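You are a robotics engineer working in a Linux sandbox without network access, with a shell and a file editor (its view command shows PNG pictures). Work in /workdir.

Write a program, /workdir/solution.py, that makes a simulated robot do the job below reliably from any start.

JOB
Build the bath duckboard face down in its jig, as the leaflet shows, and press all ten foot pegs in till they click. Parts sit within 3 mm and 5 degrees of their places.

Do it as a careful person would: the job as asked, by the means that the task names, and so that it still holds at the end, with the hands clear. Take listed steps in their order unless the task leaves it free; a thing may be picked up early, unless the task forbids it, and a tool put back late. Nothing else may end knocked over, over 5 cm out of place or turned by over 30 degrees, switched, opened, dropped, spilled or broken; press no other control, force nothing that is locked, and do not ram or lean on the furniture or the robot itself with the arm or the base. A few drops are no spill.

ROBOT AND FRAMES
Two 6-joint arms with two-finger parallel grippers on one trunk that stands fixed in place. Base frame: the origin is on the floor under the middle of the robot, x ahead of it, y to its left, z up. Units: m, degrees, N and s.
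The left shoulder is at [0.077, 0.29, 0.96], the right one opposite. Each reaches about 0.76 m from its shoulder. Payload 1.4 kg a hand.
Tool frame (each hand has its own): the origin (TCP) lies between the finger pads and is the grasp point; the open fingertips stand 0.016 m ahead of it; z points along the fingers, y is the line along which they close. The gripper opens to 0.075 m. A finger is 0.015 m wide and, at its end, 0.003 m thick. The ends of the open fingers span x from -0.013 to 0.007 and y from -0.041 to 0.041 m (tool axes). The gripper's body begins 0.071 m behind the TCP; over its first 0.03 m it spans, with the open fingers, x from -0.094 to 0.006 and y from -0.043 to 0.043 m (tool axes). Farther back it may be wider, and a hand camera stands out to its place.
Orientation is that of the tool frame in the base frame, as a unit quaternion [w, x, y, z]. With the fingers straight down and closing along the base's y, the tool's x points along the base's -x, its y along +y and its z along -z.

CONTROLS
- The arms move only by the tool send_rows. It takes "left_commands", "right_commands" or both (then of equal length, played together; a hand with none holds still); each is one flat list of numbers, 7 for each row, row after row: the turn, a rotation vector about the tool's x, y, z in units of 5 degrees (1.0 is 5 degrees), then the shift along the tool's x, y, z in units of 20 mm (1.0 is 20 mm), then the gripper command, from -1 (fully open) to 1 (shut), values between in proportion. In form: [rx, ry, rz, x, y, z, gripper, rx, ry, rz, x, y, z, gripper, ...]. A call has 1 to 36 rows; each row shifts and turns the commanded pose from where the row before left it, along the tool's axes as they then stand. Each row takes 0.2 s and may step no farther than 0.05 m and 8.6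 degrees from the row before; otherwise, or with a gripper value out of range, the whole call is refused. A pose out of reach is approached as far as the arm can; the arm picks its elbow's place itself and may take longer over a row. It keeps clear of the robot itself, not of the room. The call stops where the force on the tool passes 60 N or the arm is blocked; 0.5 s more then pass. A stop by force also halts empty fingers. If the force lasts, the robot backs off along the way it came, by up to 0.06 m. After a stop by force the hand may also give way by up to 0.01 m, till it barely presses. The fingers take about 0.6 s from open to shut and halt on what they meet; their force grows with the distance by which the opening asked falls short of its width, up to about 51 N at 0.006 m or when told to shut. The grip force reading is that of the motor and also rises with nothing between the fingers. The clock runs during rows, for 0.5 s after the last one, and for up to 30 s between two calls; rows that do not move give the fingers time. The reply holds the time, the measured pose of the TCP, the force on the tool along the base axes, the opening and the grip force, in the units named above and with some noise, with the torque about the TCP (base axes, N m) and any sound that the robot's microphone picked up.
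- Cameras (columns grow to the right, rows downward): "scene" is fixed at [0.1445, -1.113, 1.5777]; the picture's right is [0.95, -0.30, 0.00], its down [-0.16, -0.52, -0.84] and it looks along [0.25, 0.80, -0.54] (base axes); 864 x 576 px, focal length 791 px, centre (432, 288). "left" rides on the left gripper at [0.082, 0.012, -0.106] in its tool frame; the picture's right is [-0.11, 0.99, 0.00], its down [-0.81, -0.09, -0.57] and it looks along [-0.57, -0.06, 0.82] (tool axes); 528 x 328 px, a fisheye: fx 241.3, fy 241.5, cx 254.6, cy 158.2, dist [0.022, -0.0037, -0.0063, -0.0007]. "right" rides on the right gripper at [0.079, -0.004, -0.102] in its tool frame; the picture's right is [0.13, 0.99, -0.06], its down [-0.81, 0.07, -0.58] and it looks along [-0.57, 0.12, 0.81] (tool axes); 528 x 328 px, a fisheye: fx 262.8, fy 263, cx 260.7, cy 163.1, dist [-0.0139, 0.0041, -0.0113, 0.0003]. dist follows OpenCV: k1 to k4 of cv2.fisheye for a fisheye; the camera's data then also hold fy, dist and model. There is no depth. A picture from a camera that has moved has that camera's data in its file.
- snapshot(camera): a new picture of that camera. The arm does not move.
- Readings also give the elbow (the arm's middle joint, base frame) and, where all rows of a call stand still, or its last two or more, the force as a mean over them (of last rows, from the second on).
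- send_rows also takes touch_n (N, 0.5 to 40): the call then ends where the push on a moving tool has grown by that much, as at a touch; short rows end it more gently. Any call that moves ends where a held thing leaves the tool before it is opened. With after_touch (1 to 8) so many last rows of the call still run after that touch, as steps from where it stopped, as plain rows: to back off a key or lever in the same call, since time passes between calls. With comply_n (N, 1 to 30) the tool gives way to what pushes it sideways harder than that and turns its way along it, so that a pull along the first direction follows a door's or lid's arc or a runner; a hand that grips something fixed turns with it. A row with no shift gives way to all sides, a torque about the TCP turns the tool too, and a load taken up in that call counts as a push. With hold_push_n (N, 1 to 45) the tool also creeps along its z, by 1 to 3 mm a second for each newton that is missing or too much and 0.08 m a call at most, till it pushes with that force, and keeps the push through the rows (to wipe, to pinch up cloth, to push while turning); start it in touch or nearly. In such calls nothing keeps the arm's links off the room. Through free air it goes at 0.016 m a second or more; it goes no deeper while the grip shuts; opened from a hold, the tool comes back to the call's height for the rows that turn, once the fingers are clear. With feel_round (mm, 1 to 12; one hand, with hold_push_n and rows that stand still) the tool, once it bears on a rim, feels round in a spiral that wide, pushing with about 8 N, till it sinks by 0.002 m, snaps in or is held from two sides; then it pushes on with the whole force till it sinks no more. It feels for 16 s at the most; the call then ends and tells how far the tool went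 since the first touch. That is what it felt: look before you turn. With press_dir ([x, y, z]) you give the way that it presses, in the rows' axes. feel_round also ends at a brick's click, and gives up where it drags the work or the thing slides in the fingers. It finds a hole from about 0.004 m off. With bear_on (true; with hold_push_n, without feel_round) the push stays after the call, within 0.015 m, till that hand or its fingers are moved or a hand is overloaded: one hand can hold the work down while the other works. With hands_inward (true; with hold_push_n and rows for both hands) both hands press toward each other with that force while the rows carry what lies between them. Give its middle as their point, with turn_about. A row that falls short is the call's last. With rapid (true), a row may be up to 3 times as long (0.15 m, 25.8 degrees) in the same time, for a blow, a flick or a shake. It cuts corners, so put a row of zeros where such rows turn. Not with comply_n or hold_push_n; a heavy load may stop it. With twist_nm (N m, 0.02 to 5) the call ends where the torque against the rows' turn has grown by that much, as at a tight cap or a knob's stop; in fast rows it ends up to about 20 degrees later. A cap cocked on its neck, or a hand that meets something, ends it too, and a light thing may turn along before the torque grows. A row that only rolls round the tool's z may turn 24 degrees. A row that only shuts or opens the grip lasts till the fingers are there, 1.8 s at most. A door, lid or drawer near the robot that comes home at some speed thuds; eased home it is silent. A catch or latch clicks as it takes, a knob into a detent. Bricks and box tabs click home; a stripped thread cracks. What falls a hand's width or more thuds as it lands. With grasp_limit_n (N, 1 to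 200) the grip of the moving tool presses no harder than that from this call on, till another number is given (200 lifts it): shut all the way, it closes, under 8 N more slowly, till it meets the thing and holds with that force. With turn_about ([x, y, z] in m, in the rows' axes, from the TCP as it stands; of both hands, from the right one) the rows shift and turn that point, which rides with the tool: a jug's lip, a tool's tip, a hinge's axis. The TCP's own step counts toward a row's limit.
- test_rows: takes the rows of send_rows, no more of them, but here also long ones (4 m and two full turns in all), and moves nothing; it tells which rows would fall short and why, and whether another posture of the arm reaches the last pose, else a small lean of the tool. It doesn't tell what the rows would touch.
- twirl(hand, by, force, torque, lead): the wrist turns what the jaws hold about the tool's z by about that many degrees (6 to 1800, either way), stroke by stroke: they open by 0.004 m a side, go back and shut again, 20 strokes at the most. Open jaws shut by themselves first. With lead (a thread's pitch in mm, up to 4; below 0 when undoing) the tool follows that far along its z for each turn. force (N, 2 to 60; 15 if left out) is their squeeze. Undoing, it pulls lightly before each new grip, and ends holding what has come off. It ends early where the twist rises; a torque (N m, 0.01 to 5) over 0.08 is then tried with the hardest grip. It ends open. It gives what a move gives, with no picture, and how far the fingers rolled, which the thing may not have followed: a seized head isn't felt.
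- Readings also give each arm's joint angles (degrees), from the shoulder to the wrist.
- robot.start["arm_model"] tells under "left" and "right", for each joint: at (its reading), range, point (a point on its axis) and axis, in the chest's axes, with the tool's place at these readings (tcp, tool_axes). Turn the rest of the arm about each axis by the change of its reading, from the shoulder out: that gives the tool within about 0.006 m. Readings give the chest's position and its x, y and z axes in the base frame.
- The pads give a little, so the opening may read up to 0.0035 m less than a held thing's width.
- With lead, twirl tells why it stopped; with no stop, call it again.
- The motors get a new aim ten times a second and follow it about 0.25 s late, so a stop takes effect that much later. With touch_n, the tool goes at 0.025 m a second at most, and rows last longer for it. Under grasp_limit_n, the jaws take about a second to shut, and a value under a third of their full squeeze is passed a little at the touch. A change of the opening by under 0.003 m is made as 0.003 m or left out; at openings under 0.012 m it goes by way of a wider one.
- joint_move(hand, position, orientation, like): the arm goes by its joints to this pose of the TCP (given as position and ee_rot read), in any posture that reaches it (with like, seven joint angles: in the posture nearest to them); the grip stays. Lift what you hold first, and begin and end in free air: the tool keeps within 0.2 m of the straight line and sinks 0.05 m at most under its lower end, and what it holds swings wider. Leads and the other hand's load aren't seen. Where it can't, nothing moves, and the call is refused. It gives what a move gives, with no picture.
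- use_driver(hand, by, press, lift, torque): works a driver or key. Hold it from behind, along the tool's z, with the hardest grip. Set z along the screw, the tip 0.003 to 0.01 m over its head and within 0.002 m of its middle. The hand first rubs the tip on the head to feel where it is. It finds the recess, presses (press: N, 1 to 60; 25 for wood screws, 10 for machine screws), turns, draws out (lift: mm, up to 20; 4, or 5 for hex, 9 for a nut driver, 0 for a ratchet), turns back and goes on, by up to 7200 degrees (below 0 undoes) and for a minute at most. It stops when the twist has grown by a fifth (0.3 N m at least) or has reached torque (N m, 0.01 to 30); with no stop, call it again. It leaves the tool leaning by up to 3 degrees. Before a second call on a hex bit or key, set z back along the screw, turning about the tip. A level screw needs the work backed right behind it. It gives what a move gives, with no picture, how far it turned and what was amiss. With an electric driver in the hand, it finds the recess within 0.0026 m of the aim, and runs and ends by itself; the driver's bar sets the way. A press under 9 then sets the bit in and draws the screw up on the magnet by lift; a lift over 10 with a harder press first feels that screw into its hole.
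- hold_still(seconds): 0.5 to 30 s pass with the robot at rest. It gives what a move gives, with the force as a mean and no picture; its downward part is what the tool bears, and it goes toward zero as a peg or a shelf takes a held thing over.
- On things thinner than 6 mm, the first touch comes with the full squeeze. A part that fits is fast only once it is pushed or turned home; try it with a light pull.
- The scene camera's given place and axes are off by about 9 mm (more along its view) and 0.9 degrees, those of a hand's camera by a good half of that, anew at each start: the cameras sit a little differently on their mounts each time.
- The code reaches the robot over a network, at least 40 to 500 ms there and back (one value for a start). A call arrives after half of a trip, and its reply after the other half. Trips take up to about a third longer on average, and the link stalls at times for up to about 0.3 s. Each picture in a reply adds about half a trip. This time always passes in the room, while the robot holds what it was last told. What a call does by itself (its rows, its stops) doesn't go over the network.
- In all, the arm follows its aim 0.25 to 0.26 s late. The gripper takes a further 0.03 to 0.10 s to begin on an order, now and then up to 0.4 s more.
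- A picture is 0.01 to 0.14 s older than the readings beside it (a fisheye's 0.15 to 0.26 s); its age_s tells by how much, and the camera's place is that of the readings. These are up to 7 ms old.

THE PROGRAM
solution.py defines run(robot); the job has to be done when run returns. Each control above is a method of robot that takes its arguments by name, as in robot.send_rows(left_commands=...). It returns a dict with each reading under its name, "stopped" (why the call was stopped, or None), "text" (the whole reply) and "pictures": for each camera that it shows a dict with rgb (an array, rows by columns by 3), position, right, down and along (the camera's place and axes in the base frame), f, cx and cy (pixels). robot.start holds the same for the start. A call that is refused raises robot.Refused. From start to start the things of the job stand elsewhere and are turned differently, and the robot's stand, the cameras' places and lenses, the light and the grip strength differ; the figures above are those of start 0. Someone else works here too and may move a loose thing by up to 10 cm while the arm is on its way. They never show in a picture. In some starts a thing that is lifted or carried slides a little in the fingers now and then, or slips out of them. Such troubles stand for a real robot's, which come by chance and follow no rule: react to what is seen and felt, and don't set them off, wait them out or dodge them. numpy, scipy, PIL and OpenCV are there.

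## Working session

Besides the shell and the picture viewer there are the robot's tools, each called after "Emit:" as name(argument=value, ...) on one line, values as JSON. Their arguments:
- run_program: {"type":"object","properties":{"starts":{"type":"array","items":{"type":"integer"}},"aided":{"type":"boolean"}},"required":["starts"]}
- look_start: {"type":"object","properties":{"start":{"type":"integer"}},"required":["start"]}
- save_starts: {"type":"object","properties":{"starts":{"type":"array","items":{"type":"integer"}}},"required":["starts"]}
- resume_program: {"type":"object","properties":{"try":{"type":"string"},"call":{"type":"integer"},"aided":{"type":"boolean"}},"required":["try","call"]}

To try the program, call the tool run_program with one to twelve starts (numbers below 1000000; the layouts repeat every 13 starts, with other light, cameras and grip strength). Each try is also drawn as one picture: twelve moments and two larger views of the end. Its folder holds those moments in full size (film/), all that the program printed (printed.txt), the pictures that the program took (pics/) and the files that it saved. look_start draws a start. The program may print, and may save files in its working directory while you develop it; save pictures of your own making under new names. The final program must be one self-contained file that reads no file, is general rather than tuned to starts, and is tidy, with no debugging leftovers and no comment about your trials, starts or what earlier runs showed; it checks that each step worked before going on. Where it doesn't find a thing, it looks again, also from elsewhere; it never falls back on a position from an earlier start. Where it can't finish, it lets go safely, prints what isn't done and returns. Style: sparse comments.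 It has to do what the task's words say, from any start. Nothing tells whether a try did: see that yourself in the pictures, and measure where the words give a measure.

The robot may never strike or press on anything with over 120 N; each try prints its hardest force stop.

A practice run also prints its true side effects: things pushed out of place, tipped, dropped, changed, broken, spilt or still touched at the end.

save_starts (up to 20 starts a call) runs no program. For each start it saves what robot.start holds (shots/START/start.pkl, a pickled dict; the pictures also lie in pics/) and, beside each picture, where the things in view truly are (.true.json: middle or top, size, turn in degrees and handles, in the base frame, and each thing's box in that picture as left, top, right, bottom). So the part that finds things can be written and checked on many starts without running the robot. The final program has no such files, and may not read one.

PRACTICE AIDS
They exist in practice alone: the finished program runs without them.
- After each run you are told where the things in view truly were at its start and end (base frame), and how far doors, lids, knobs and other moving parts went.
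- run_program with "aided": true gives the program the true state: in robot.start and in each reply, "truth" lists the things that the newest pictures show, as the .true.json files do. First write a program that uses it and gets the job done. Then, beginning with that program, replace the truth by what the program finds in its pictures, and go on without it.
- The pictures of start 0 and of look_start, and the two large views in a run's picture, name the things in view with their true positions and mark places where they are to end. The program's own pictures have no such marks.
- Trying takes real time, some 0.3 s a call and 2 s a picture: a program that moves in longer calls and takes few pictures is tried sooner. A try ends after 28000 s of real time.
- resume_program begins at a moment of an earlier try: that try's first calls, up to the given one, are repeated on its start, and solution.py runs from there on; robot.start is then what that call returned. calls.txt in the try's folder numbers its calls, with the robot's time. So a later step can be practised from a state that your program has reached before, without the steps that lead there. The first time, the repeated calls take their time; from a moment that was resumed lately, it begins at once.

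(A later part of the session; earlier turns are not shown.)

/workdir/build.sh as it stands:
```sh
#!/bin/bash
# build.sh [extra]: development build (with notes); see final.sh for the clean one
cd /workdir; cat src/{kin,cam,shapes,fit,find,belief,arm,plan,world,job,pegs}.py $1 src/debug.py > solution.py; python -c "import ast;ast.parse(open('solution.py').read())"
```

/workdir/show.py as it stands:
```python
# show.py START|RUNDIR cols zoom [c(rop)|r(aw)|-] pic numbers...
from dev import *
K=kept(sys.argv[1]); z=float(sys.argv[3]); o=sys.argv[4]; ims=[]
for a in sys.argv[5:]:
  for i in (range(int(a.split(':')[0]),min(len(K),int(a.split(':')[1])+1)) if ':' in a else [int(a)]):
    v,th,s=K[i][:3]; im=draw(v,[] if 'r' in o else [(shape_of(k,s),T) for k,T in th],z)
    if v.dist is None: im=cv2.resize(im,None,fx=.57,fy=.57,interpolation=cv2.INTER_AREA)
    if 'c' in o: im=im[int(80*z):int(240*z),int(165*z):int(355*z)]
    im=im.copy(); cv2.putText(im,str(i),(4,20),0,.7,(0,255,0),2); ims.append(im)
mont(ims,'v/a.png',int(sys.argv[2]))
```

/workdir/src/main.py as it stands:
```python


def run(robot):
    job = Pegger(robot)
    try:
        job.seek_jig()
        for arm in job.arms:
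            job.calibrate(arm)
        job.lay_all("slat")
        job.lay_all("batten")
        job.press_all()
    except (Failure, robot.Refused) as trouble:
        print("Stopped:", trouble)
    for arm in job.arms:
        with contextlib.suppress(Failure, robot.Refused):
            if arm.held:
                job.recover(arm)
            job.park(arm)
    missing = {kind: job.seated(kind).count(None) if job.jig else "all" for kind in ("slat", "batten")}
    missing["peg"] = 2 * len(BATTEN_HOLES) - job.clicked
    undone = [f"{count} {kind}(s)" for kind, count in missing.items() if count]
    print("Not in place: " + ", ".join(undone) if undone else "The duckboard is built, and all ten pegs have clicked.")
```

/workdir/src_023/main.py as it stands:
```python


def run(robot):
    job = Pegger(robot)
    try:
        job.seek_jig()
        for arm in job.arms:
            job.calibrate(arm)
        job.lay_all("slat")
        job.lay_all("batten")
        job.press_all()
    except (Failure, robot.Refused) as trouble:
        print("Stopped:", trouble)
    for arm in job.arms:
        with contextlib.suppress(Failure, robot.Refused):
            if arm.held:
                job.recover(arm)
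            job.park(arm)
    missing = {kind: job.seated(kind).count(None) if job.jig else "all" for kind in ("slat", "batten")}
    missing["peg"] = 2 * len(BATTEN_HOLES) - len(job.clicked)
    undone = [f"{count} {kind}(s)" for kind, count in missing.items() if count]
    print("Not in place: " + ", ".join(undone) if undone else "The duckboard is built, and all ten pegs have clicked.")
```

```bash
cd /workdir && python sm.py 044 124; grep -v "found\|refit" runs/044_start124/notes.txt | sed -n '1,48p' | cut -c1-130
```

```text
== 124 MOVED  | c34 s0l 13 m4 z-0.2 | c55 s1l 2 m2 z-0.4 | c69 s2l 0 m2 z0.2 | c83 s3l 0 m2 z-0.3 | c97 s4l 0 m2 z0.4
c6 t234 p-1 MOVED
c8 t234 p0   jig scene 0.87 321 [0.00 -0.07 -0.00 -12.1 4.9 19.8] 0.23
c18 t266 p1 mount left [-0.11 0.01 -0.27 4.9 -2.7 -5.2] [0.88 0.89 0.91 0.81]
c18 t266 p1   jig left 0.75 216 [-4.0 -0.78 1.6 12.2 2.4 13.6] 11.80
c18 t266 p2   jig left 0.78 160 [-0.88 0.56 -0.26 -4.5 4.8 0.86] 12.24
c18 t266 p3   jig left 0.76 135 [-0.26 0.06 0.11 0.39 -0.64 0.38] 0.84
c18 t266 p4   jig left 0.80 172 [0.02 -0.17 0.02 -0.28 -2.6 -0.36] 2.77
c21 t278 p5   jig left 0.57 190 [0.08 -0.15 -0.38 0.92 7.0 -1.7] 6.97
c21 t278 p5   slack left 0.55 182 [0.06 -0.12 -0.55 1.8 7.9 -1.2] 1.59
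c23 t285 p6   jig left 0.53 173 [0.31 -0.17 -0.23 3.2 6.4 -3.4] 5.41
c23 t285 p6   slack left 0.55 181 [0.02 -0.19 -0.32 3.6 6.8 -3.4] 2.07
c26 t296 p7   jig left 0.69 114 [0.22 -0.37 -0.13 1.7 5.6 -2.2] 2.94
c29 t306 p8   jig left 0.52 134 [-0.03 0.17 -0.20 -0.45 2.5 -0.07] 2.63
c29 t306 p8   slack left 0.54 138 [0.01 0.19 -0.20 -0.54 3.2 0.22] 0.56
c31 t314 p9   jig scene 0.87 323 [0.11 -0.09 0.02 -0.12 0.06 0.07] 0.54
c31 t314 p10 block 0.93 54 [501.3 -218.1 777.6] 3.15
c34 t327 p10   jig left 0.93 206 [0.27 0.12 -0.08 -1.5 2.8 -0.44] 4.49
c34 t327 p11 plan slat 0 left 12.53 0 tilt -14.85 along 0.01 roll 12.00 face 0
c37 t340 p11   jig left 0.70 64 [-0.81 -0.04 0.41 3.3 -6.9 0.72] 24.10
c37 t340 p11   slack left 0.77 71 [-0.18 0.02 0.52 3.0 -7.4 0.85] 1.95
c39 t344 p12   jig left 0.94 61 [0.20 0.08 -0.19 -1.5 2.3 0.06] 7.14
c40 t348 p13 at grasp [-0.25 -0.22 -0.05 0.05 1.8 0.53] open 37.70
c41 t350 p13 closed 31.20 31.70
c44 t356 p13   jig left 0.97 34 [-0.40 -0.01 0.17 1.7 -2.8 1.0] 5.57
c46 t360 p14   jig left 0.95 37 [0.06 0.06 -0.02 0.11 0.52 -0.17] 0.49
c46 t360 p15 miss [0.44 -0.45 -0.00 -0.14 0.72 7.4]
c48 t363 p15   jig left 0.97 29 [0.06 0.01 -0.05 -0.23 0.57 -0.20] 0.79
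c48 t363 p16 miss [-0.35 0.02 0.29 -0.10 -2.8 11.5]
c50 t368 p16   jig left 1.00 26 [-0.07 0.05 -0.05 -0.39 -0.38 0.22] 0.74
c50 t368 p17 miss [-0.55 -0.43 -0.05 -0.05 -2.0 -0.12]
c52 t372 p17   jig left 0.96 22 [0.32 -0.00 -0.11 -0.25 2.0 -0.94] 6.38
c52 t372 p17   slack left 0.96 22 [0.01 0.03 -0.04 -0.24 2.5 -0.99] 0.46
c52 t372 p18 miss [-0.63 -0.46 -0.03 0.16 3.0 -2.7]
c52 t372 p18 drawn [-0.63 -0.46 -0.03 0.16 3.0 -2.7]
c55 t376 p18   jig left 0.82 105 [0.00 -0.07 0.24 1.1 -0.71 0.34] 1.39
c55 t376 p19 LEFT [-0.03 0.07 -0.08 -0.25 0.66 -0.21]
c55 t376 p19 plan slat 1 left 1.89 0 tilt -5.00 along 0.00 roll 4.00 face 0
c57 t383 p19   jig left 0.79 93 [0.31 -0.19 -0.22 0.75 3.8 -1.2] 4.09
c58 t388 p20 at grasp [0.00 0.13 -0.07 2.0 0.44 0.96] open 47.76
c59 t390 p20 closed 30.80 31.75
c62 t399 p20   jig left 0.85 95 [-0.36 0.02 0.12 0.68 -2.0 0.20] 2.17
c64 t403 p21   jig left 0.90 83 [0.02 -0.11 0.05 0.51 0.32 0.05] 0.88
c64 t403 p22 miss [0.21 -1.3 0.04 1.2 0.66 4.4]
c66 t407 p22   jig left 0.91 70 [0.10 -0.05 -0.12 -0.66 0.95 -0.68] 2.82
c66 t407 p23 miss [-0.26 -0.11 0.02 -0.49 -0.16 -0.58]
c69 t412 p23   jig left 0.79 105 [-0.53 -0.06 0.23 2.7 -3.8 1.2] 11.57
c69 t412 p24 LEFT [-0.15 0.21 -0.05 0.27 0.18 -0.41]
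c69 t412 p24 plan slat 2 left 0.22 0 tilt 10.00 along 0.01 roll 0.00 face 0
```

```bash
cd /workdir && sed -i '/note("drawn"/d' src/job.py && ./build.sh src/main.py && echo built
```

```text
built
```

Emit:
run_program(starts=[132,133,137,139,140,142,143,144])

```text
start 132: the program ran to its end; ended at 1973 s after 637 calls; force stops 0; side effects: none; picture: runs/045_start132/film.png
truly, at the start (base frame, m): duckboard jig middle [0.552, -0.106, 0.76], turned -98.0 degrees; cypress slat middle [0.556, 0.065, 0.752], turned 166.0 degrees; cypress slat middle [0.572, 0.126, 0.752], turned 164.0 degrees; cypress slat middle [0.6, 0.182, 0.752], turned -15.0 degrees; cypress slat middle [0.618, 0.235, 0.752], turned 167.0 degrees; cypress slat middle [0.623, 0.284, 0.752], turned 166.0 degrees; notched batten middle [0.409, -0.242, 0.754], turned -118.0 degrees; notched batten middle [0.464, -0.326, 0.754], turned 76.0 degrees; foot peg middle [0.362, -0.361, 0.764], turned 61.0 degrees; foot peg middle [0.351, -0.404, 0.764], turned -104.0 degrees; foot peg middle [0.32, -0.444, 0.764], turned 119.0 degrees; foot peg middle [0.405, -0.371, 0.764], turned 71.0 degrees; foot peg middle [0.394, -0.415, 0.764], turned -19.0 degrees; foot peg middle [0.383, -0.459, 0.764], turned 108.0 degrees; foot peg middle [0.435, -0.513, 0.753], turned -73.0 degrees; foot peg middle [0.41, -0.543, 0.746], turned -137.0 degrees
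truly, at the end (base frame, m): duckboard jig middle [0.55, -0.105, 0.76], turned -98.0 degrees; cypress slat middle [0.629, -0.116, 0.761], turned -98.0 degrees; cypress slat middle [0.59, -0.11, 0.761], turned 82.0 degrees; cypress slat middle [0.51, -0.099, 0.761], turned -98.0 degrees; cypress slat middle [0.47, -0.094, 0.761], turned 82.0 degrees; cypress slat middle [0.55, -0.105, 0.761], turned 82.0 degrees; notched batten middle [0.558, -0.043, 0.773], turned -98.0 degrees; notched batten middle [0.541, -0.166, 0.773], turned 82.0 degrees; foot peg middle [0.501, -0.161, 0.776], turned 94.0 degrees; foot peg middle [0.558, -0.043, 0.776], turned -54.0 degrees; foot peg middle [0.461, -0.156, 0.776], turned 153.0 degrees; foot peg middle [0.518, -0.038, 0.776], turned 117.0 degrees; foot peg middle [0.581, -0.172, 0.776], turned 16.0 degrees; foot peg middle [0.541, -0.167, 0.776], turned 147.0 degrees; foot peg middle [0.598, -0.048, 0.776], turned 138.0 degrees; foot peg middle [0.621, -0.178, 0.776], turned 161.0 degrees
Not in place: 1 peg(s)

start 133: the program ran to its end; ended at 1234 s after 410 calls; force stops 0; side effects: none; picture: runs/045_start133/film.png
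truly, at the start (base frame, m): duckboard jig middle [0.531, 0.046, 0.76], turned -89.0 degrees; cypress slat middle [0.541, 0.241, 0.752], turned 178.0 degrees; cypress slat middle [0.541, 0.295, 0.752], turned 175.0 degrees; cypress slat middle [0.554, 0.354, 0.752], turned 175.0 degrees; cypress slat middle [0.543, 0.417, 0.752], turned -7.0 degrees; cypress slat middle [0.551, 0.47, 0.752], turned 172.0 degrees; notched batten middle [0.514, -0.129, 0.754], turned 93.0 degrees; notched batten middle [0.483, -0.18, 0.754], turned -89.0 degrees; foot peg middle [0.398, -0.23, 0.764], turned 77.0 degrees; foot peg middle [0.394, -0.277, 0.764], turned -137.0 degrees; foot peg middle [0.391, -0.323, 0.764], turned -61.0 degrees; foot peg middle [0.444, -0.234, 0.764], turned -13.0 degrees; foot peg middle [0.44, -0.28, 0.764], turned -65.0 degrees; foot peg middle [0.436, -0.327, 0.764], turned -20.0 degrees; foot peg middle [0.585, -0.232, 0.753], turned 87.0 degrees; foot peg middle [0.505, -0.367, 0.753], turned -154.0 degrees
truly, at the end (base frame, m): duckboard jig middle [0.531, 0.045, 0.76], turned -89.0 degrees; cypress slat middle [0.447, 0.044, 0.761], turned 91.0 degrees; cypress slat middle [0.489, 0.045, 0.761], turned 91.0 degrees; cypress slat middle [0.53, 0.045, 0.761], turned 91.0 degrees; cypress slat middle [0.572, 0.046, 0.761], turned -89.0 degrees; cypress slat middle [0.614, 0.047, 0.761], turned 91.0 degrees; notched batten middle [0.529, 0.11, 0.773], turned 91.0 degrees; notched batten middle [0.531, -0.019, 0.773], turned -89.0 degrees; foot peg middle [0.573, -0.019, 0.777], turned 97.0 degrees; foot peg middle [0.448, -0.02, 0.777], turned -107.0 degrees; foot peg middle [0.446, 0.109, 0.777], turned -17.0 degrees; foot peg middle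 [0.488, 0.109, 0.777], turned 16.0 degrees; foot peg middle [0.615, -0.018, 0.777], turned -40.0 degrees; foot peg middle [0.531, -0.019, 0.777], turned 14.0 degrees; foot peg middle [0.571, 0.111, 0.777], turned 171.0 degrees; foot peg middle [0.613, 0.112, 0.776], turned 171.0 degrees
The duckboard is built, and all ten pegs have clicked.

start 137: the program ran to its end; ended at 1682 s after 558 calls; force stops 0; side effects: none; picture: runs/045_start137/film.png
truly, at the start (base frame, m): duckboard jig middle [0.534, 0.099, 0.764], turned -95.0 degrees; cypress slat middle [0.525, 0.31, 0.755], turned 6.0 degrees; cypress slat middle [0.511, 0.364, 0.755], turned -178.0 degrees; cypress slat middle [0.519, 0.418, 0.755], turned -175.0 degrees; cypress slat middle [0.506, 0.483, 0.755], turned -3.0 degrees; cypress slat middle [0.424, 0.529, 0.755], turned -2.0 degrees; notched batten middle [0.286, -0.043, 0.749], turned -54.0 degrees; notched batten middle [0.535, -0.103, 0.757], turned 96.0 degrees; foot peg middle [0.414, -0.186, 0.767], turned -77.0 degrees; foot peg middle [0.438, -0.221, 0.768], turned -88.0 degrees; foot peg middle [0.44, -0.267, 0.768], turned 126.0 degrees; foot peg middle [0.481, -0.172, 0.768], turned 11.0 degrees; foot peg middle [0.483, -0.219, 0.768], turned 98.0 degrees; foot peg middle [0.485, -0.265, 0.768], turned -120.0 degrees; foot peg middle [0.64, -0.14, 0.757], turned 122.0 degrees; foot peg middle [0.608, -0.177, 0.757], turned 176.0 degrees
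truly, at the end (base frame, m): duckboard jig middle [0.533, 0.099, 0.764], turned -95.0 degrees; cypress slat middle [0.491, 0.102, 0.765], turned -95.0 degrees; cypress slat middle [0.574, 0.095, 0.765], turned -95.0 degrees; cypress slat middle [0.449, 0.106, 0.765], turned 85.0 degrees; cypress slat middle [0.532, 0.099, 0.765], turned -95.0 degrees; cypress slat middle [0.615, 0.091, 0.765], turned 85.0 degrees; notched batten middle [0.538, 0.163, 0.777], turned 85.0 degrees; notched batten middle [0.526, 0.034, 0.777], turned 85.0 degrees; foot peg middle [0.609, 0.027, 0.78], turned 130.0 degrees; foot peg middle [0.527, 0.035, 0.78], turned -64.0 degrees; foot peg middle [0.444, 0.042, 0.78], turned 163.0 degrees; foot peg middle [0.621, 0.156, 0.781], turned 44.0 degrees; foot peg middle [0.568, 0.031, 0.781], turned 117.0 degrees; foot peg middle [0.485, 0.038, 0.78], turned -86.0 degrees; foot peg middle [0.455, 0.17, 0.781], turned 173.0 degrees; foot peg middle [0.58, 0.159, 0.78], turned 175.0 degrees
The duckboard is built, and all ten pegs have clicked.

start 139: the program ran to its end; ended at 1574 s after 507 calls; force stops 0; side effects: none; picture: runs/045_start139/film.png
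truly, at the start (base frame, m): duckboard jig middle [0.559, 0.102, 0.754], turned -163.0 degrees; cypress slat middle [0.536, 0.286, 0.745], turned -173.0 degrees; cypress slat middle [0.538, 0.338, 0.745], turned -176.0 degrees; cypress slat middle [0.536, 0.396, 0.745], turned -177.0 degrees; cypress slat middle [0.531, 0.449, 0.745], turned -174.0 degrees; cypress slat middle [0.519, 0.502, 0.745], turned -172.0 degrees; notched batten middle [0.584, -0.081, 0.747], turned 104.0 degrees; notched batten middle [0.588, -0.145, 0.747], turned 100.0 degrees; foot peg middle [0.516, -0.199, 0.758], turned 69.0 degrees; foot peg middle [0.522, -0.245, 0.758], turned -104.0 degrees; foot peg middle [0.529, -0.291, 0.758], turned -81.0 degrees; foot peg middle [0.56, -0.193, 0.758], turned 80.0 degrees; foot peg middle [0.567, -0.238, 0.758], turned -58.0 degrees; foot peg middle [0.574, -0.284, 0.758], turned -96.0 degrees; foot peg middle [0.706, -0.238, 0.747], turned -31.0 degrees; foot peg middle [0.635, -0.302, 0.747], turned 169.0 degrees
truly, at the end (base frame, m): duckboard jig middle [0.558, 0.102, 0.754], turned -163.0 degrees; cypress slat middle [0.57, 0.063, 0.755], turned -163.0 degrees; cypress slat middle [0.581, 0.023, 0.755], turned -163.0 degrees; cypress slat middle [0.558, 0.103, 0.755], turned -163.0 degrees; cypress slat middle [0.546, 0.142, 0.755], turned -163.0 degrees; cypress slat middle [0.534, 0.182, 0.755], turned -163.0 degrees; notched batten middle [0.496, 0.084, 0.767], turned -163.0 degrees; notched batten middle [0.618, 0.121, 0.767], turned -163.0 degrees; foot peg middle [0.595, 0.2, 0.77], turned 77.0 degrees; foot peg middle [0.496, 0.084, 0.771], turned -79.0 degrees; foot peg middle [0.484, 0.124, 0.77], turned -47.0 degrees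; foot peg middle [0.508, 0.044, 0.771], turned 100.0 degrees; foot peg middle [0.52, 0.005, 0.771], turned -44.0 degrees; foot peg middle [0.472, 0.163, 0.77], turned -57.0 degrees; foot peg middle [0.631, 0.081, 0.77], turned 158.0 degrees; foot peg middle [0.607, 0.161, 0.77], turned -141.0 degrees
The duckboard is built, and all ten pegs have clicked.

start 140: the program ran to its end; ended at 1728 s after 480 calls; force stops 0; side effects: none; picture: runs/045_start140/film.png
truly, at the start (base frame, m): duckboard jig middle [0.533, 0.249, 0.759], turned -67.0 degrees; cypress slat middle [0.48, 0.435, 0.751], turned -173.0 degrees; cypress slat middle [0.426, 0.477, 0.751], turned -167.0 degrees; cypress slat middle [0.484, 0.553, 0.751], turned -174.0 degrees; cypress slat middle [0.468, 0.599, 0.751], turned -173.0 degrees; cypress slat middle [0.45, 0.657, 0.751], turned -175.0 degrees; notched batten middle [0.375, 0.177, 0.749], turned 4.0 degrees; notched batten middle [0.535, 0.029, 0.753], turned 96.0 degrees; foot peg middle [0.443, -0.036, 0.764], turned 64.0 degrees; foot peg middle [0.449, -0.081, 0.764], turned -83.0 degrees; foot peg middle [0.454, -0.126, 0.764], turned -8.0 degrees; foot peg middle [0.487, -0.031, 0.764], turned -81.0 degrees; foot peg middle [0.493, -0.076, 0.764], turned 70.0 degrees; foot peg middle [0.487, -0.142, 0.764], turned 41.0 degrees; foot peg middle [0.613, -0.054, 0.752], turned 148.0 degrees; foot peg middle [0.542, -0.144, 0.753], turned -95.0 degrees
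truly, at the end (base frame, m): duckboard jig middle [0.533, 0.249, 0.759], turned -67.0 degrees; cypress slat middle [0.571, 0.265, 0.761], turned 113.0 degrees; cypress slat middle [0.608, 0.281, 0.761], turned -67.0 degrees; cypress slat middle [0.533, 0.249, 0.761], turned 113.0 degrees; cypress slat middle [0.496, 0.233, 0.761], turned 113.0 degrees; cypress slat middle [0.45, 0.657, 0.751], turned -175.0 degrees; notched batten middle [0.375, 0.177, 0.749], turned 4.0 degrees; notched batten middle [0.535, 0.029, 0.753], turned 96.0 degrees; foot peg middle [0.443, -0.036, 0.764], turned 64.0 degrees; foot peg middle [0.449, -0.081, 0.764], turned -83.0 degrees; foot peg middle [0.454, -0.126, 0.764], turned -8.0 degrees; foot peg middle [0.487, -0.031, 0.764], turned -81.0 degrees; foot peg middle [0.493, -0.076, 0.764], turned 70.0 degrees; foot peg middle [0.487, -0.143, 0.764], turned 41.0 degrees; foot peg middle [0.613, -0.054, 0.752], turned 148.0 degrees; foot peg middle [0.542, -0.144, 0.753], turned -95.0 degrees
Stopped: not every slat is seated
Not in place: 1 slat(s), 2 batten(s), 10 peg(s)

start 142: the program ran to its end; ended at 1424 s after 433 calls; force stops 0; side effects: none; picture: runs/045_start142/film.png
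truly, at the start (base frame, m): duckboard jig middle [0.528, 0.011, 0.754], turned -102.0 degrees; cypress slat middle [0.567, 0.183, 0.746], turned 168.0 degrees; cypress slat middle [0.587, 0.256, 0.746], turned 167.0 degrees; cypress slat middle [0.59, 0.306, 0.746], turned 166.0 degrees; cypress slat middle [0.604, 0.361, 0.746], turned -9.0 degrees; cypress slat middle [0.618, 0.417, 0.746], turned 166.0 degrees; notched batten middle [0.472, -0.152, 0.748], turned 78.0 degrees; notched batten middle [0.459, -0.191, 0.748], turned 75.0 degrees; foot peg middle [0.363, -0.228, 0.758], turned 57.0 degrees; foot peg middle [0.353, -0.271, 0.758], turned 22.0 degrees; foot peg middle [0.342, -0.315, 0.758], turned -66.0 degrees; foot peg middle [0.406, -0.238, 0.758], turned 146.0 degrees; foot peg middle [0.395, -0.282, 0.758], turned -34.0 degrees; foot peg middle [0.385, -0.325, 0.758], turned -14.0 degrees; foot peg middle [0.411, -0.394, 0.74], turned -29.0 degrees; foot peg middle [0.452, -0.402, 0.741], turned -156.0 degrees
truly, at the end (base frame, m): duckboard jig middle [0.527, 0.01, 0.754], turned -102.0 degrees; cypress slat middle [0.605, -0.006, 0.755], turned 78.0 degrees; cypress slat middle [0.487, 0.018, 0.755], turned 78.0 degrees; cypress slat middle [0.566, 0.002, 0.755], turned 78.0 degrees; cypress slat middle [0.527, 0.01, 0.755], turned -102.0 degrees; cypress slat middle [0.448, 0.026, 0.755], turned 78.0 degrees; notched batten middle [0.539, 0.071, 0.767], turned 78.0 degrees; notched batten middle [0.514, -0.051, 0.767], turned 78.0 degrees; foot peg middle [0.435, -0.035, 0.77], turned 70.0 degrees; foot peg middle [0.553, -0.059, 0.77], turned 37.0 degrees; foot peg middle [0.475, -0.043, 0.77], turned -30.0 degrees; foot peg middle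 [0.461, 0.087, 0.77], turned -178.0 degrees; foot peg middle [0.514, -0.051, 0.77], turned -15.0 degrees; foot peg middle [0.593, -0.067, 0.77], turned 12.0 degrees; foot peg middle [0.5, 0.079, 0.77], turned 143.0 degrees; foot peg middle [0.618, 0.055, 0.77], turned -149.0 degrees
The duckboard is built, and all ten pegs have clicked.

start 143: the program ran to its end; ended at 1335 s after 440 calls; force stops 0; side effects: none; picture: runs/045_start143/film.png
truly, at the start (base frame, m): duckboard jig middle [0.567, 0.061, 0.767], turned -85.0 degrees; cypress slat middle [0.37, 0.131, 0.751], turned -92.0 degrees; cypress slat middle [0.555, 0.273, 0.759], turned 180.0 degrees; cypress slat middle [0.533, 0.326, 0.759], turned 177.0 degrees; cypress slat middle [0.528, 0.405, 0.759], turned -180.0 degrees; cypress slat middle [0.534, 0.454, 0.759], turned -178.0 degrees; notched batten middle [0.54, -0.126, 0.761], turned 86.0 degrees; notched batten middle [0.46, -0.178, 0.761], turned -88.0 degrees; foot peg middle [0.464, -0.247, 0.772], turned -90.0 degrees; foot peg middle [0.466, -0.292, 0.772], turned 45.0 degrees; foot peg middle [0.467, -0.338, 0.772], turned -88.0 degrees; foot peg middle [0.509, -0.245, 0.772], turned 10.0 degrees; foot peg middle [0.51, -0.291, 0.772], turned -132.0 degrees; foot peg middle [0.512, -0.336, 0.772], turned 178.0 degrees; foot peg middle [0.664, -0.231, 0.76], turned 133.0 degrees; foot peg middle [0.629, -0.313, 0.76], turned -112.0 degrees
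truly, at the end (base frame, m): duckboard jig middle [0.566, 0.06, 0.767], turned -85.0 degrees; cypress slat middle [0.646, 0.067, 0.769], turned -85.0 degrees; cypress slat middle [0.565, 0.06, 0.769], turned 95.0 degrees; cypress slat middle [0.484, 0.052, 0.769], turned 95.0 degrees; cypress slat middle [0.606, 0.064, 0.769], turned 95.0 degrees; cypress slat middle [0.524, 0.056, 0.769], turned 95.0 degrees; notched batten middle [0.56, 0.123, 0.78], turned 95.0 degrees; notched batten middle [0.571, -0.003, 0.78], turned -85.0 degrees; foot peg middle [0.519, 0.119, 0.784], turned -61.0 degrees; foot peg middle [0.612, 0.001, 0.784], turned 69.0 degrees; foot peg middle [0.53, -0.007, 0.783], turned -58.0 degrees; foot peg middle [0.571, -0.003, 0.784], turned 29.0 degrees; foot peg middle [0.478, 0.115, 0.784], turned -87.0 degrees; foot peg middle [0.49, -0.01, 0.784], turned -153.0 degrees; foot peg middle [0.6, 0.127, 0.784], turned 175.0 degrees; foot peg middle [0.652, 0.004, 0.784], turned -140.0 degrees
The duckboard is built, and all ten pegs have clicked.

start 144: the program ran to its end; ended at 1664 s after 513 calls; force stops 0; side effects: none; picture: runs/045_start144/film.png
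truly, at the start (base frame, m): duckboard jig middle [0.559, -0.022, 0.755], turned 5.0 degrees; cypress slat middle [0.572, 0.154, 0.747], turned 175.0 degrees; cypress slat middle [0.56, 0.217, 0.747], turned -178.0 degrees; cypress slat middle [0.57, 0.28, 0.747], turned 1.0 degrees; cypress slat middle [0.571, 0.349, 0.747], turned 177.0 degrees; cypress slat middle [0.574, 0.393, 0.747], turned 178.0 degrees; notched batten middle [0.549, -0.164, 0.749], turned 93.0 degrees; notched batten middle [0.556, -0.234, 0.749], turned 96.0 degrees; foot peg middle [0.458, -0.279, 0.76], turned 37.0 degrees; foot peg middle [0.457, -0.323, 0.76], turned -92.0 degrees; foot peg middle [0.455, -0.367, 0.76], turned -35.0 degrees; foot peg middle [0.502, -0.28, 0.76], turned 60.0 degrees; foot peg middle [0.5, -0.324, 0.76], turned -176.0 degrees; foot peg middle [0.499, -0.368, 0.76], turned 89.0 degrees; foot peg middle [0.628, -0.397, 0.749], turned -9.0 degrees; foot peg middle [0.613, -0.321, 0.749], turned -91.0 degrees
truly, at the end (base frame, m): duckboard jig middle [0.558, -0.022, 0.755], turned 5.0 degrees; cypress slat middle [0.554, 0.017, 0.757], turned -175.0 degrees; cypress slat middle [0.565, -0.101, 0.757], turned 5.0 degrees; cypress slat middle [0.55, 0.056, 0.757], turned 5.0 degrees; cypress slat middle [0.558, -0.023, 0.757], turned -175.0 degrees; cypress slat middle [0.562, -0.062, 0.757], turned -175.0 degrees; notched batten middle [0.619, -0.017, 0.768], turned -175.0 degrees; notched batten middle [0.497, -0.028, 0.768], turned -175.0 degrees; foot peg middle [0.494, 0.011, 0.772], turned 68.0 degrees; foot peg middle [0.626, -0.095, 0.772], turned -73.0 degrees; foot peg middle [0.505, -0.107, 0.772], turned -10.0 degrees; foot peg middle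 [0.501, -0.068, 0.773], turned 80.0 degrees; foot peg middle [0.623, -0.056, 0.771], turned -151.0 degrees; foot peg middle [0.497, -0.028, 0.772], turned 124.0 degrees; foot peg middle [0.619, -0.017, 0.771], turned 100.0 degrees; foot peg middle [0.615, 0.023, 0.771], turned -132.0 degrees
The duckboard is built, and all ten pegs have clicked.
```

```bash
cd /workdir; python sm.py 045 132 140 137 139 144 | sed -E 's/ \| c[0-9]+ p[0-9]+ [UL][lr] t-?[0-9]+ l-?[0-9]+ o[0-9]+>(lay-by w[0-9]+|[0-9] w1[45] x[12] snap(15|19|22|24) z-?[0-9.]+)( \||$)/ .\3/g; s/ \| c[0-9]+ p[0-9]+ [UL][lr] t-?[0-9]+ l-?[0-9]+ o[0-9]+>(lay-by w[0-9]+|[0-9] w1[45] x[12] snap(15|19|22|24) z-?[0-9.]+)( \||$)/ .\3/g' | cut -c1-900; python sm.py 045 133 142 143 | grep -o "FAILED.*\|snapNone\|snap[23][0-9]\|x[4-9] \|m[5-9] " | tr '\n' ' '
```

```text
== 132 MOVED  | c49 s0r 6 m4 z-1.0 | c68 s1l 0 | c81 s1r 2 m2 z-0.5 | c100 s2l 0 FAILED it is not where it was 49.00 
 c108 p34 s2l 0.51 STOP stopped in row 8 (left hand): the held thing left  FAILED stopped in row 8 (left hand): the held thing left  
 c119 p36 s2l 0.61 | c131 s2r 0 m2 z0.3 | c147 s3l 3 m3 z-0.5 | c165 s4l 3 m3 z-0.6 | c183 b1r 1 m2 z0.1 | c203 b0r 0 m2 z-0.6 . | c246 p74 Ll t-35 l0 o32>1 w14 x1 STOP stopped in row 8 (left hand): the arm was blocked; FAILED stopped in row 8 (left hand): the arm was blocked; 
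 c273 p78 Lr t20 l0 o32>lay-by w14 . | c307 p83 Ur t25 l0 o32>2 w14 x1 snap15 z-3.5 . | c342 p89 Ur t20 l0 o32>8 w14 x2 snap22 z-0.4 . | c380 p95 Ur t20 l0 o32>7 w14 x1 snap15 z-2.5 . | c418 p101 Lr t44 l-8 o32>4 w5 x1 snapNone z3.2 | c443 p105 Ur t20 l0 o32>4 FAILED the peg is not in its hole 30.40 
 c456 p110 Lr t15 l0 o32>lay-by w14 . | c491 p115 Lr t-5 l0 o32>lay-by w16 .
== 140 MOVED  | c59 s4l 1 m2 z-0.8 | c75 s3l 0 m2 z-0.1 | c89 s2l 0 m2 z-0.3 | c103 s1l 0 m2 z0.3 | c117 s0l inf | c133 s0l inf | c155 s0l inf | c177 s0l inf | c193 s0l inf | c209 s0l inf | c231 s0l inf | c247 s0l inf | c263 s0l inf | c279 s0l inf | c295 s0l inf | c317 s0l inf | c333 s0l inf | c349 s0l inf | c371 s0l inf | c387 s0l inf | c403 s0l inf | c425 s0l inf | c441 s0l inf | c457 s0l inf | c479 s0l inf
== 137 MOVED  | c52 s0l 4 m3 z-0.2 | c70 s1l 2 m3 z0.2 | c86 s2l 0 m3 z-0.3 | c102 s3l 0 m2 z-0.3 | c118 s4l 0 m2 z0.4 | c134 b1l 0 m3 z0.0 | c153 b0r 1 m3 z-0.1 | c187 p69 Ul t35 l0 o32>4 w16 x1 snapNone z17.4 | c213 p73 Ul t35 l0 o32>4 FAILED the peg is not in its hole 32.80 
 c219 p75 Ul t40 l0 o32>5 w15 x5 snap24 z-0.3 . | c276 p82 Ur t20 l0 o32>0 w15 x1 snap22 z-0.2 . | c312 p88 Ur t30 l0 o32>2 w15 x1 snap22 z-0.3 . | c345 p93 Ll t-35 l0 o32>6 w15 x2 snap24 z-0.0 . | c384 p98 Ll t-35 l0 o32>8 w15 x3 snap22 z1.5 . | c427 p103 Ll t-35 l0 o32>7 w15 x2 snap27 z0.5 . | c470 p108 Ll t-35 l0 o32>9 w15 x1 FAILED a pose was out of reach 15.40 
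 c491 p112 Ul t20 l0 o32>9 w16 x0 snap22 z0.8 . .
== 139 MOVED  | c52 s0l 2 m4 z-0.5 | c71 s1l 1 m2 z-0.9 | c87 s2l 0 m2 z-1.0 | c101 s3l 0 m3 z-0.2 | c117 s4l 0 STOP stopped in row 8 (left hand): the held thing left  FAILED stopped in row 8 (left hand): the held thing left  
 c130 p45 s4l 1.42 m3 z0.1 | c149 b1r 0 | c164 b1l 3 FAILED it is not where it was 41.80 
 c173 p56 b1l 2.73 m3 z0.0 | c191 b0r 3 m3 z0.3 . | c245 p81 Ur t35 l0 o32>1 w15 x1 snap15 z0.9 . | c277 p87 Ur t35 l0 o32>3 w15 x1 snap15 z-0.1 . | c309 p93 Ul t50 l0 o32>9 w14 STOP stopped in row 4 (left hand): the held thing left  FAILED stopped in row 4 (left hand): the held thing left  
 c326 p95 Ul t50 l0 o32>9 w15 x1 snap15 z-0.8 . | c362 p100 Ll t45 l0 o32>8 w14 x1 snap15 z-1.6 . | c399 p105 Ll t-25 l-8 o32>6 w15 x1 snap15 z-0.1 . | c436 p110 Ll t-35 l0 o32>7 w15 x1 snap15 z-0.5 . | c471 p115 Ll t5 l0 o32>lay-by w15 .
== 144 MOVED  | c51 s0l 0 | c63 s0r 1 m2 z-0.8 | c79 s1l 3 FAILED it is not where it was 48.10 
 c86 p26 s1l 2.85 m5 z-0.8 | c108 s2l 2 m3 z-0.7 | c126 s3l 1 m2 z-0.6 | c140 s4l 1 m2 z-0.4 | c156 b1r 6 FAILED it does not lie in its seat 28.60 
 c183 p60 b1l 16.16 FAILED it is not where it was 30.00 
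 c195 p63 b1l 17.85 FAILED it is not where it was 30.00 
 c210 p67 b1l 20.31 m3 z-0.8 | c232 b0r 0 m2 z-2.8 . . | c294 p92 Ur t20 l0 o32>2 FAILED the peg is not where it was 33.00 
 c300 p94 Lr t25 l8 o32>lay-by w14 . | c337 p99 Ur t20 l0 o32>1 w14 x6 snap15 z1.6 . | c387 p106 Ur t20 l0 o32>0 w14 x1 snap15 z0.4 . | c419 p112 Lr t30 l8 o26>lay-by w8 . | c455 p118 Lr t20 l-8 o26>lay-by w9 . .
FAILED it is not where it was 49.60  snap24 snap24 snap22 snap24 snap22 snap22 snap24 snap22 snap22 FAILED stopped in row 6 (left hand): the held thing left   m5  
```

```bash
cd /workdir && sed -n '/^c49 /,/^c59 /p;/^c117 /,/^c133 /p' runs/045_start140/notes.txt | grep -v "  jig\|  slack\|  refit" | cut -c1-130; echo; sed -n '/^c246 /,/^c273 /p;/^c418 /,/^c456 /p' runs/045_start132/notes.txt | grep -v "  jig\|  slack\|routes\| put " | cut -c1-170;  python sm.py 045 132 | tail -1 | cut -c1-400; tail -5 runs/045_start132/notes.txt | cut -c1-100
```

```text
c51 t184 p18 found batten [536.6 33.8 759.3] 6.32 1.00
c51 t184 p18 found slat [478.2 436.6 758.7] 7.37 1.00
c51 t184 p18 found slat [424.4 477.5 758.6] 13.07 0.99
c51 t184 p18 found batten [371.5 178.1 758.5] 94.60 0.85
c51 t184 p18 block 0.97 56 [515.5 -70.8 772.6] 7.76
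c51 t184 p18 plain slat 1 1.00 [481.4 534.6 755.7] 6.14
c54 t196 p19 found slat [481.1 556.3 758.8] 5.88 1.00
c54 t196 p19 found slat [465.4 602.4 758.7] 7.21 1.00
c54 t196 p19 plain slat 2 0.66 [672.0 464.4 775.7] 97.47
c56 t204 p20 plain slat 1 0.85 [479.6 350.9 772.1] 23.64
c117 t362 p42 LEFT [0.10 -0.02 -0.05 -0.21 0.45 0.30]
c117 t362 p42 plan slat 0 left inf 0 tilt -23.97 along -0.07 roll 0.00 face 2
c119 t369 p43 found batten [536.3 34.0 759.6] 6.37 1.00
c119 t369 p43 found batten [371.3 178.2 758.8] 94.63 0.86
c119 t369 p43 plain slat 1 0.79 [597.2 -250.3 759.0] 7.28
c122 t380 p44 plain slat 1 0.00 [724.4 -375.5 755.5] 135.94
c124 t387 p45 plain slat 1 0.77 [596.4 -250.6 759.9] 7.25
c127 t397 p46 plain slat 1 0.00 [720.5 -376.4 755.6] 136.67
c131 t414 p47 plain slat 2 0.87 [710.8 205.0 769.1] 97.20

c246 t747 p74   refit block 0.00 0 [0.00 0.00 0.00 0.00 0.00 0.00]
c246 t747 p74 found peg L [290.0 67.7 747.5] [0.27 0.96 0.03] 0.92 55
c246 t747 p74 HOP L [288.6 62.9 747.4] left tilt -35.00 lean 0.00 open 32.00 1
c249 t766 p75   refit peg 0.97 56 [0.39 -0.55 0.00 -0.99 -0.59 -0.13]
c251 t772 p75 at grasp [0.40 0.52 0.23 1.9 -0.97 -0.04] dz 1.12
c252 t773 p75 closed 14.40
c252 t773 p75 hold [4.0 0.00 13.9] 56.50
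c256 t784 p76   refit peg 0.66 23 [-0.03 7.7 0.00 -1.8 -0.18 -0.91]
c256 t784 p76   refit batten 0.92 67 [-0.01 0.04 -0.22 0.77 -0.21 -0.66]
c256 t784 p76 hold [6.1 -0.18 12.3] 64.21
c258 t789 p77   refit peg 0.49 17 [0.01 0.09 -0.00 -0.03 -0.02 -0.10]
c258 t789 p77   refit peg 0.54 21 [0.02 5.4 -0.00 -0.72 -0.03 -1.0]
c258 t789 p77   refit batten 0.73 66 [0.02 0.06 -0.01 0.24 0.02 0.29]
c258 t789 p77 hold [6.1 -0.18 12.3] 64.21
c259 t791 p77 try [0.00 0.00] [1.0 0.00] above [-2.2 0.79 4.6] landed [-0.53 0.33 -3.6]
c260 t793 p77 deeper [-1.5 1.9 -6.3]
c261 t796 p77 push 15 [-2.3 0.81 8.0] [-3.9 -0.04 17.2]  0
c262 t800 p77 push 19 [-3.4 0.49 4.2] [-1.1 1.2 19.3]  0
c263 t803 p77 push 22 [-2.4 0.69 4.9] [-5.5 -0.00 19.4]  0
c264 t807 p77 push 24 [-2.6 3.2 4.1] [-4.0 -0.18 18.6]  0
c265 t810 p77 push 24 [-2.8 0.27 4.0] [-0.75 -0.51 18.6]  0
c266 t812 p77 SAID stopped in row 8 (left hand): the arm was blocked; the commanded pose is now the measured one
c266 t812 p77 STOP stopped in row 8 (left hand): the arm was blocked; the commanded pose is now the measured one
c266 t812 p77 FAILED stopped in row 8 (left hand): the arm was blocked; the commanded pose is now the measured one 14.80
c418 t1250 p101 CHECKPOINT peg7
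c418 t1250 p101 HOP L [573.5 -15.7 777.0] right tilt 44.45 lean -8.00 open 32.00 4
c420 t1259 p102   refit peg 0.59 16 [-0.56 0.34 0.00 -5.4 -1.2 0.12]
c422 t1265 p102 at grasp [-0.36 -1.1 0.52 -5.0 2.4 1.2] dz 2.31
c423 t1267 p102 closed 5.30
c423 t1267 p102 hold [10.4 0.00 14.0] -34.22
c427 t1278 p103   refit peg 0.71 15 [-0.10 2.5 0.00 -0.30 -0.26 -0.45]
c427 t1278 p103   refit batten 0.98 51 [-0.00 0.00 -0.12 -0.17 -0.80 0.06]
c427 t1278 p103 hold [10.4 -0.00 14.0] -34.22
c429 t1282 p104   refit peg 0.57 12 [0.01 -0.03 0.00 -0.06 -0.02 0.00]
c429 t1282 p104   refit peg 0.71 15 [0.00 3.1 -0.00 0.11 0.10 -0.03]
c429 t1282 p104   refit batten 1.00 53 [-0.00 0.01 -0.05 -0.35 0.06 0.08]
c429 t1282 p104 hold [10.4 0.00 14.0] -34.22
c430 t1284 p104 try [0.00 0.00] [1.0 0.00] above [-2.2 1.9 5.3] landed [-1.7 0.19 -10.1]
c431 t1286 p104 deeper [-3.5 -2.1 -16.9]
c432 t1289 p104 push 15 [-0.99 -10.0 -5.5] [-4.7 0.08 14.3]  0
c433 t1292 p104 push 19 [0.22 -13.0 -7.0] [-3.4 -0.44 18.2]  0
c434 t1296 p104 push 22 [-1.1 -13.5 -8.6] [-1.8 -0.62 21.6]  0
c435 t1299 p104 push 24 [-2.7 -13.9 -9.7] [-3.3 -0.89 22.1]  0
c436 t1302 p104 push 24 [-3.3 -14.4 -9.9] [-2.1 -0.41 22.8]  0
c437 t1305 p104 push 27 [-5.5 -14.8 -14.5] [-0.02 0.63 24.1]  0
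c438 t1308 p104 push 27 [-5.5 -14.8 -13.7] [-2.4 -1.5 24.3]  0
c439 t1312 p104 push 31 [-7.2 -14.8 -16.7] [-5.5 -0.94 28.8]  0
c440 t1314 p104 eased [0.10 -6.6 3.2]
c441 t1314 p105   refit peg 0.68 15 [0.38 8.7 0.00 1.1 0.45 8.0]
c443 t1318 p105 HOP U [473.1 -30.2 796.7] right tilt 20.00 lean 0.00 open 32.00 4
c446 t1330 p106   refit batten 0.92 47 [-0.01 0.00 0.01 0.18 0.79 -0.21]
c446 t1330 p106   refit peg 0.25 9 [0.10 0.24 0.00 -0.18 0.19 0.17]
c446 t1330 p106 FAILED the peg is not in its hole 30.40
c450 t1340 p107   refit block 0.00 0 [0.00 0.00 0.00 0.00 0.00 0.00]
c452 t1348 p108   refit block 0.79 42 [-0.02 0.01 0.08 0.18 -1.4 0.09]
c452 t1348 p108 found peg L [407.7 -536.1 747.8] [-0.73 -0.68 0.04] 0.98 57
c452 t1348 p108 found peg L [421.6 -504.8 751.6] [0.29 -0.96 0.04] 0.92 55
c454 t1354 p109   refit block 1.00 21 [-0.01 0.00 0.05 0.67 0.76 0.07]
c454 t1354 p109 found peg L [408.5 -536.4 749.2] [-0.73 -0.68 -0.01] 0.93 54
 c456 p110 Lr t15 l0 o32>lay-by w14 | c470 p112 Lr t-35 l0 o32>5 w14 x2 snap15 z-1.4 | c491 p115 Lr t-5 l0 o32>lay-by w16 | c507 p117 Ll t-35 l0 o32>1 w14 x2 snap15 z-0.5
c634 t1962 p164   refit block 0.85 28 [-0.00 -0.01 0.01 -0.05 2.1 0.06]
c636 t1968 p164   jig right 0.00 0 [0.00 0.00 0.00 0.00 0.00 0.00] 0.00
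c636 t1968 p164   slack right 0.00 0 [0.00 0.00 0.00 0.00 0.00 0.00] 0.00
c636 t1968 p165   refit block 0.71 41 [0.02 0.01 0.04 -0.43 -1.6 -0.05]
c637 t1972 p165 real 2991.53 cpu 232.29
```

```bash
cd /workdir && sed -n '/^c266 /,/^c273 /p;/^c398 /,/^c402 /p' runs/045_start132/notes.txt | grep -v "  jig\|  slack\|routes\| put " | cut -c1-170; grep -n "found peg" runs/045_start132/notes.txt | cut -c1-110 | head -40 | awk '{print $1,$6,$7,$8,$9,$13,$14}' | tr '\n' ';'; python show.py 045_start132 3 1 - 76 77 78 102 105 106; cp v/a.png v/b.png; python - <<'EOF'
import cv2,glob
f=sorted(glob.glob('/workdir/runs/045_start140/pics/05[01]_scene.png'))[0]
a=cv2.imread(f)[60:400,170:640]
g=sorted(glob.glob('/workdir/runs/045_start132/pics/*_scene.png'))[-1]
b=cv2.imread(g)[200:540,300:770]
import numpy as np
cv2.imwrite('/workdir/v/a.png',cv2.resize(np.hstack([a,b]),None,fx=1.6,fy=1.6))
EOF
```

```text
c266 t812 p77 SAID stopped in row 8 (left hand): the arm was blocked; the commanded pose is now the measured one
c266 t812 p77 STOP stopped in row 8 (left hand): the arm was blocked; the commanded pose is now the measured one
c266 t812 p77 FAILED stopped in row 8 (left hand): the arm was blocked; the commanded pose is now the measured one 14.80
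c398 t1202 p99   refit peg 0.69 25 [0.08 -0.45 0.00 1.3 0.15 -0.26]
c400 t1208 p99 at grasp [0.21 0.69 0.09 2.7 -0.31 1.0] dz -1.90
c401 t1210 p99 closed 14.40
c401 t1210 p99 hold [0.42 0.00 14.0] 19.86
211:c221 L [525.6 -459.4 749.9] 1.00 60;212:c221 L [527.0 -388.8 750.3] 0.95 57;213:c221 U [384.8 -415.3 774.4] 1.00 36;214:c221 U [373.5 -459.0 774.4] 1.00 36;215:c221 U [396.0 -371.6 774.4] 1.00 36;216:c221 U [341.9 -404.3 774.3] 1.00 36;217:c221 U [353.1 -360.8 774.4] 1.00 36;218:c221 U [310.3 -444.0 774.4] 1.00 36;219:c221 L [422.1 -504.2 751.3] 0.88 37;223:c223 L [407.4 -534.2 749.2] 0.97 58;227:c225 L [524.9 -458.2 752.7] 0.85 47;231:c227 L [526.9 -389.4 752.1] 0.82 45;247:c246 L [290.0 67.7 747.5] 0.92 55;281:c273 L [579.1 -15.0 775.9] 0.65 39;295:c290 L [289.1 75.9 748.1] 0.92 55;516:c452 L [407.7 -536.1 747.8] 0.98 57;517:c452 L [421.6 -504.8 751.6] 0.92 55;521:c454 L [408.5 -536.4 749.2] 0.93 54;525:c456 L [408.4 -535.8 747.9] 0.97 58;526:c456 L [422.4 -503.7 753.3] 0.80 44;540:c470 L [284.2 -83.0 748.7] 0.95 52;581:c507 L [288.0 79.9 747.3] 0.93 56;Traceback (most recent call last):
  File "<stdin>", line 2, in <module>
IndexError: list index out of range
```

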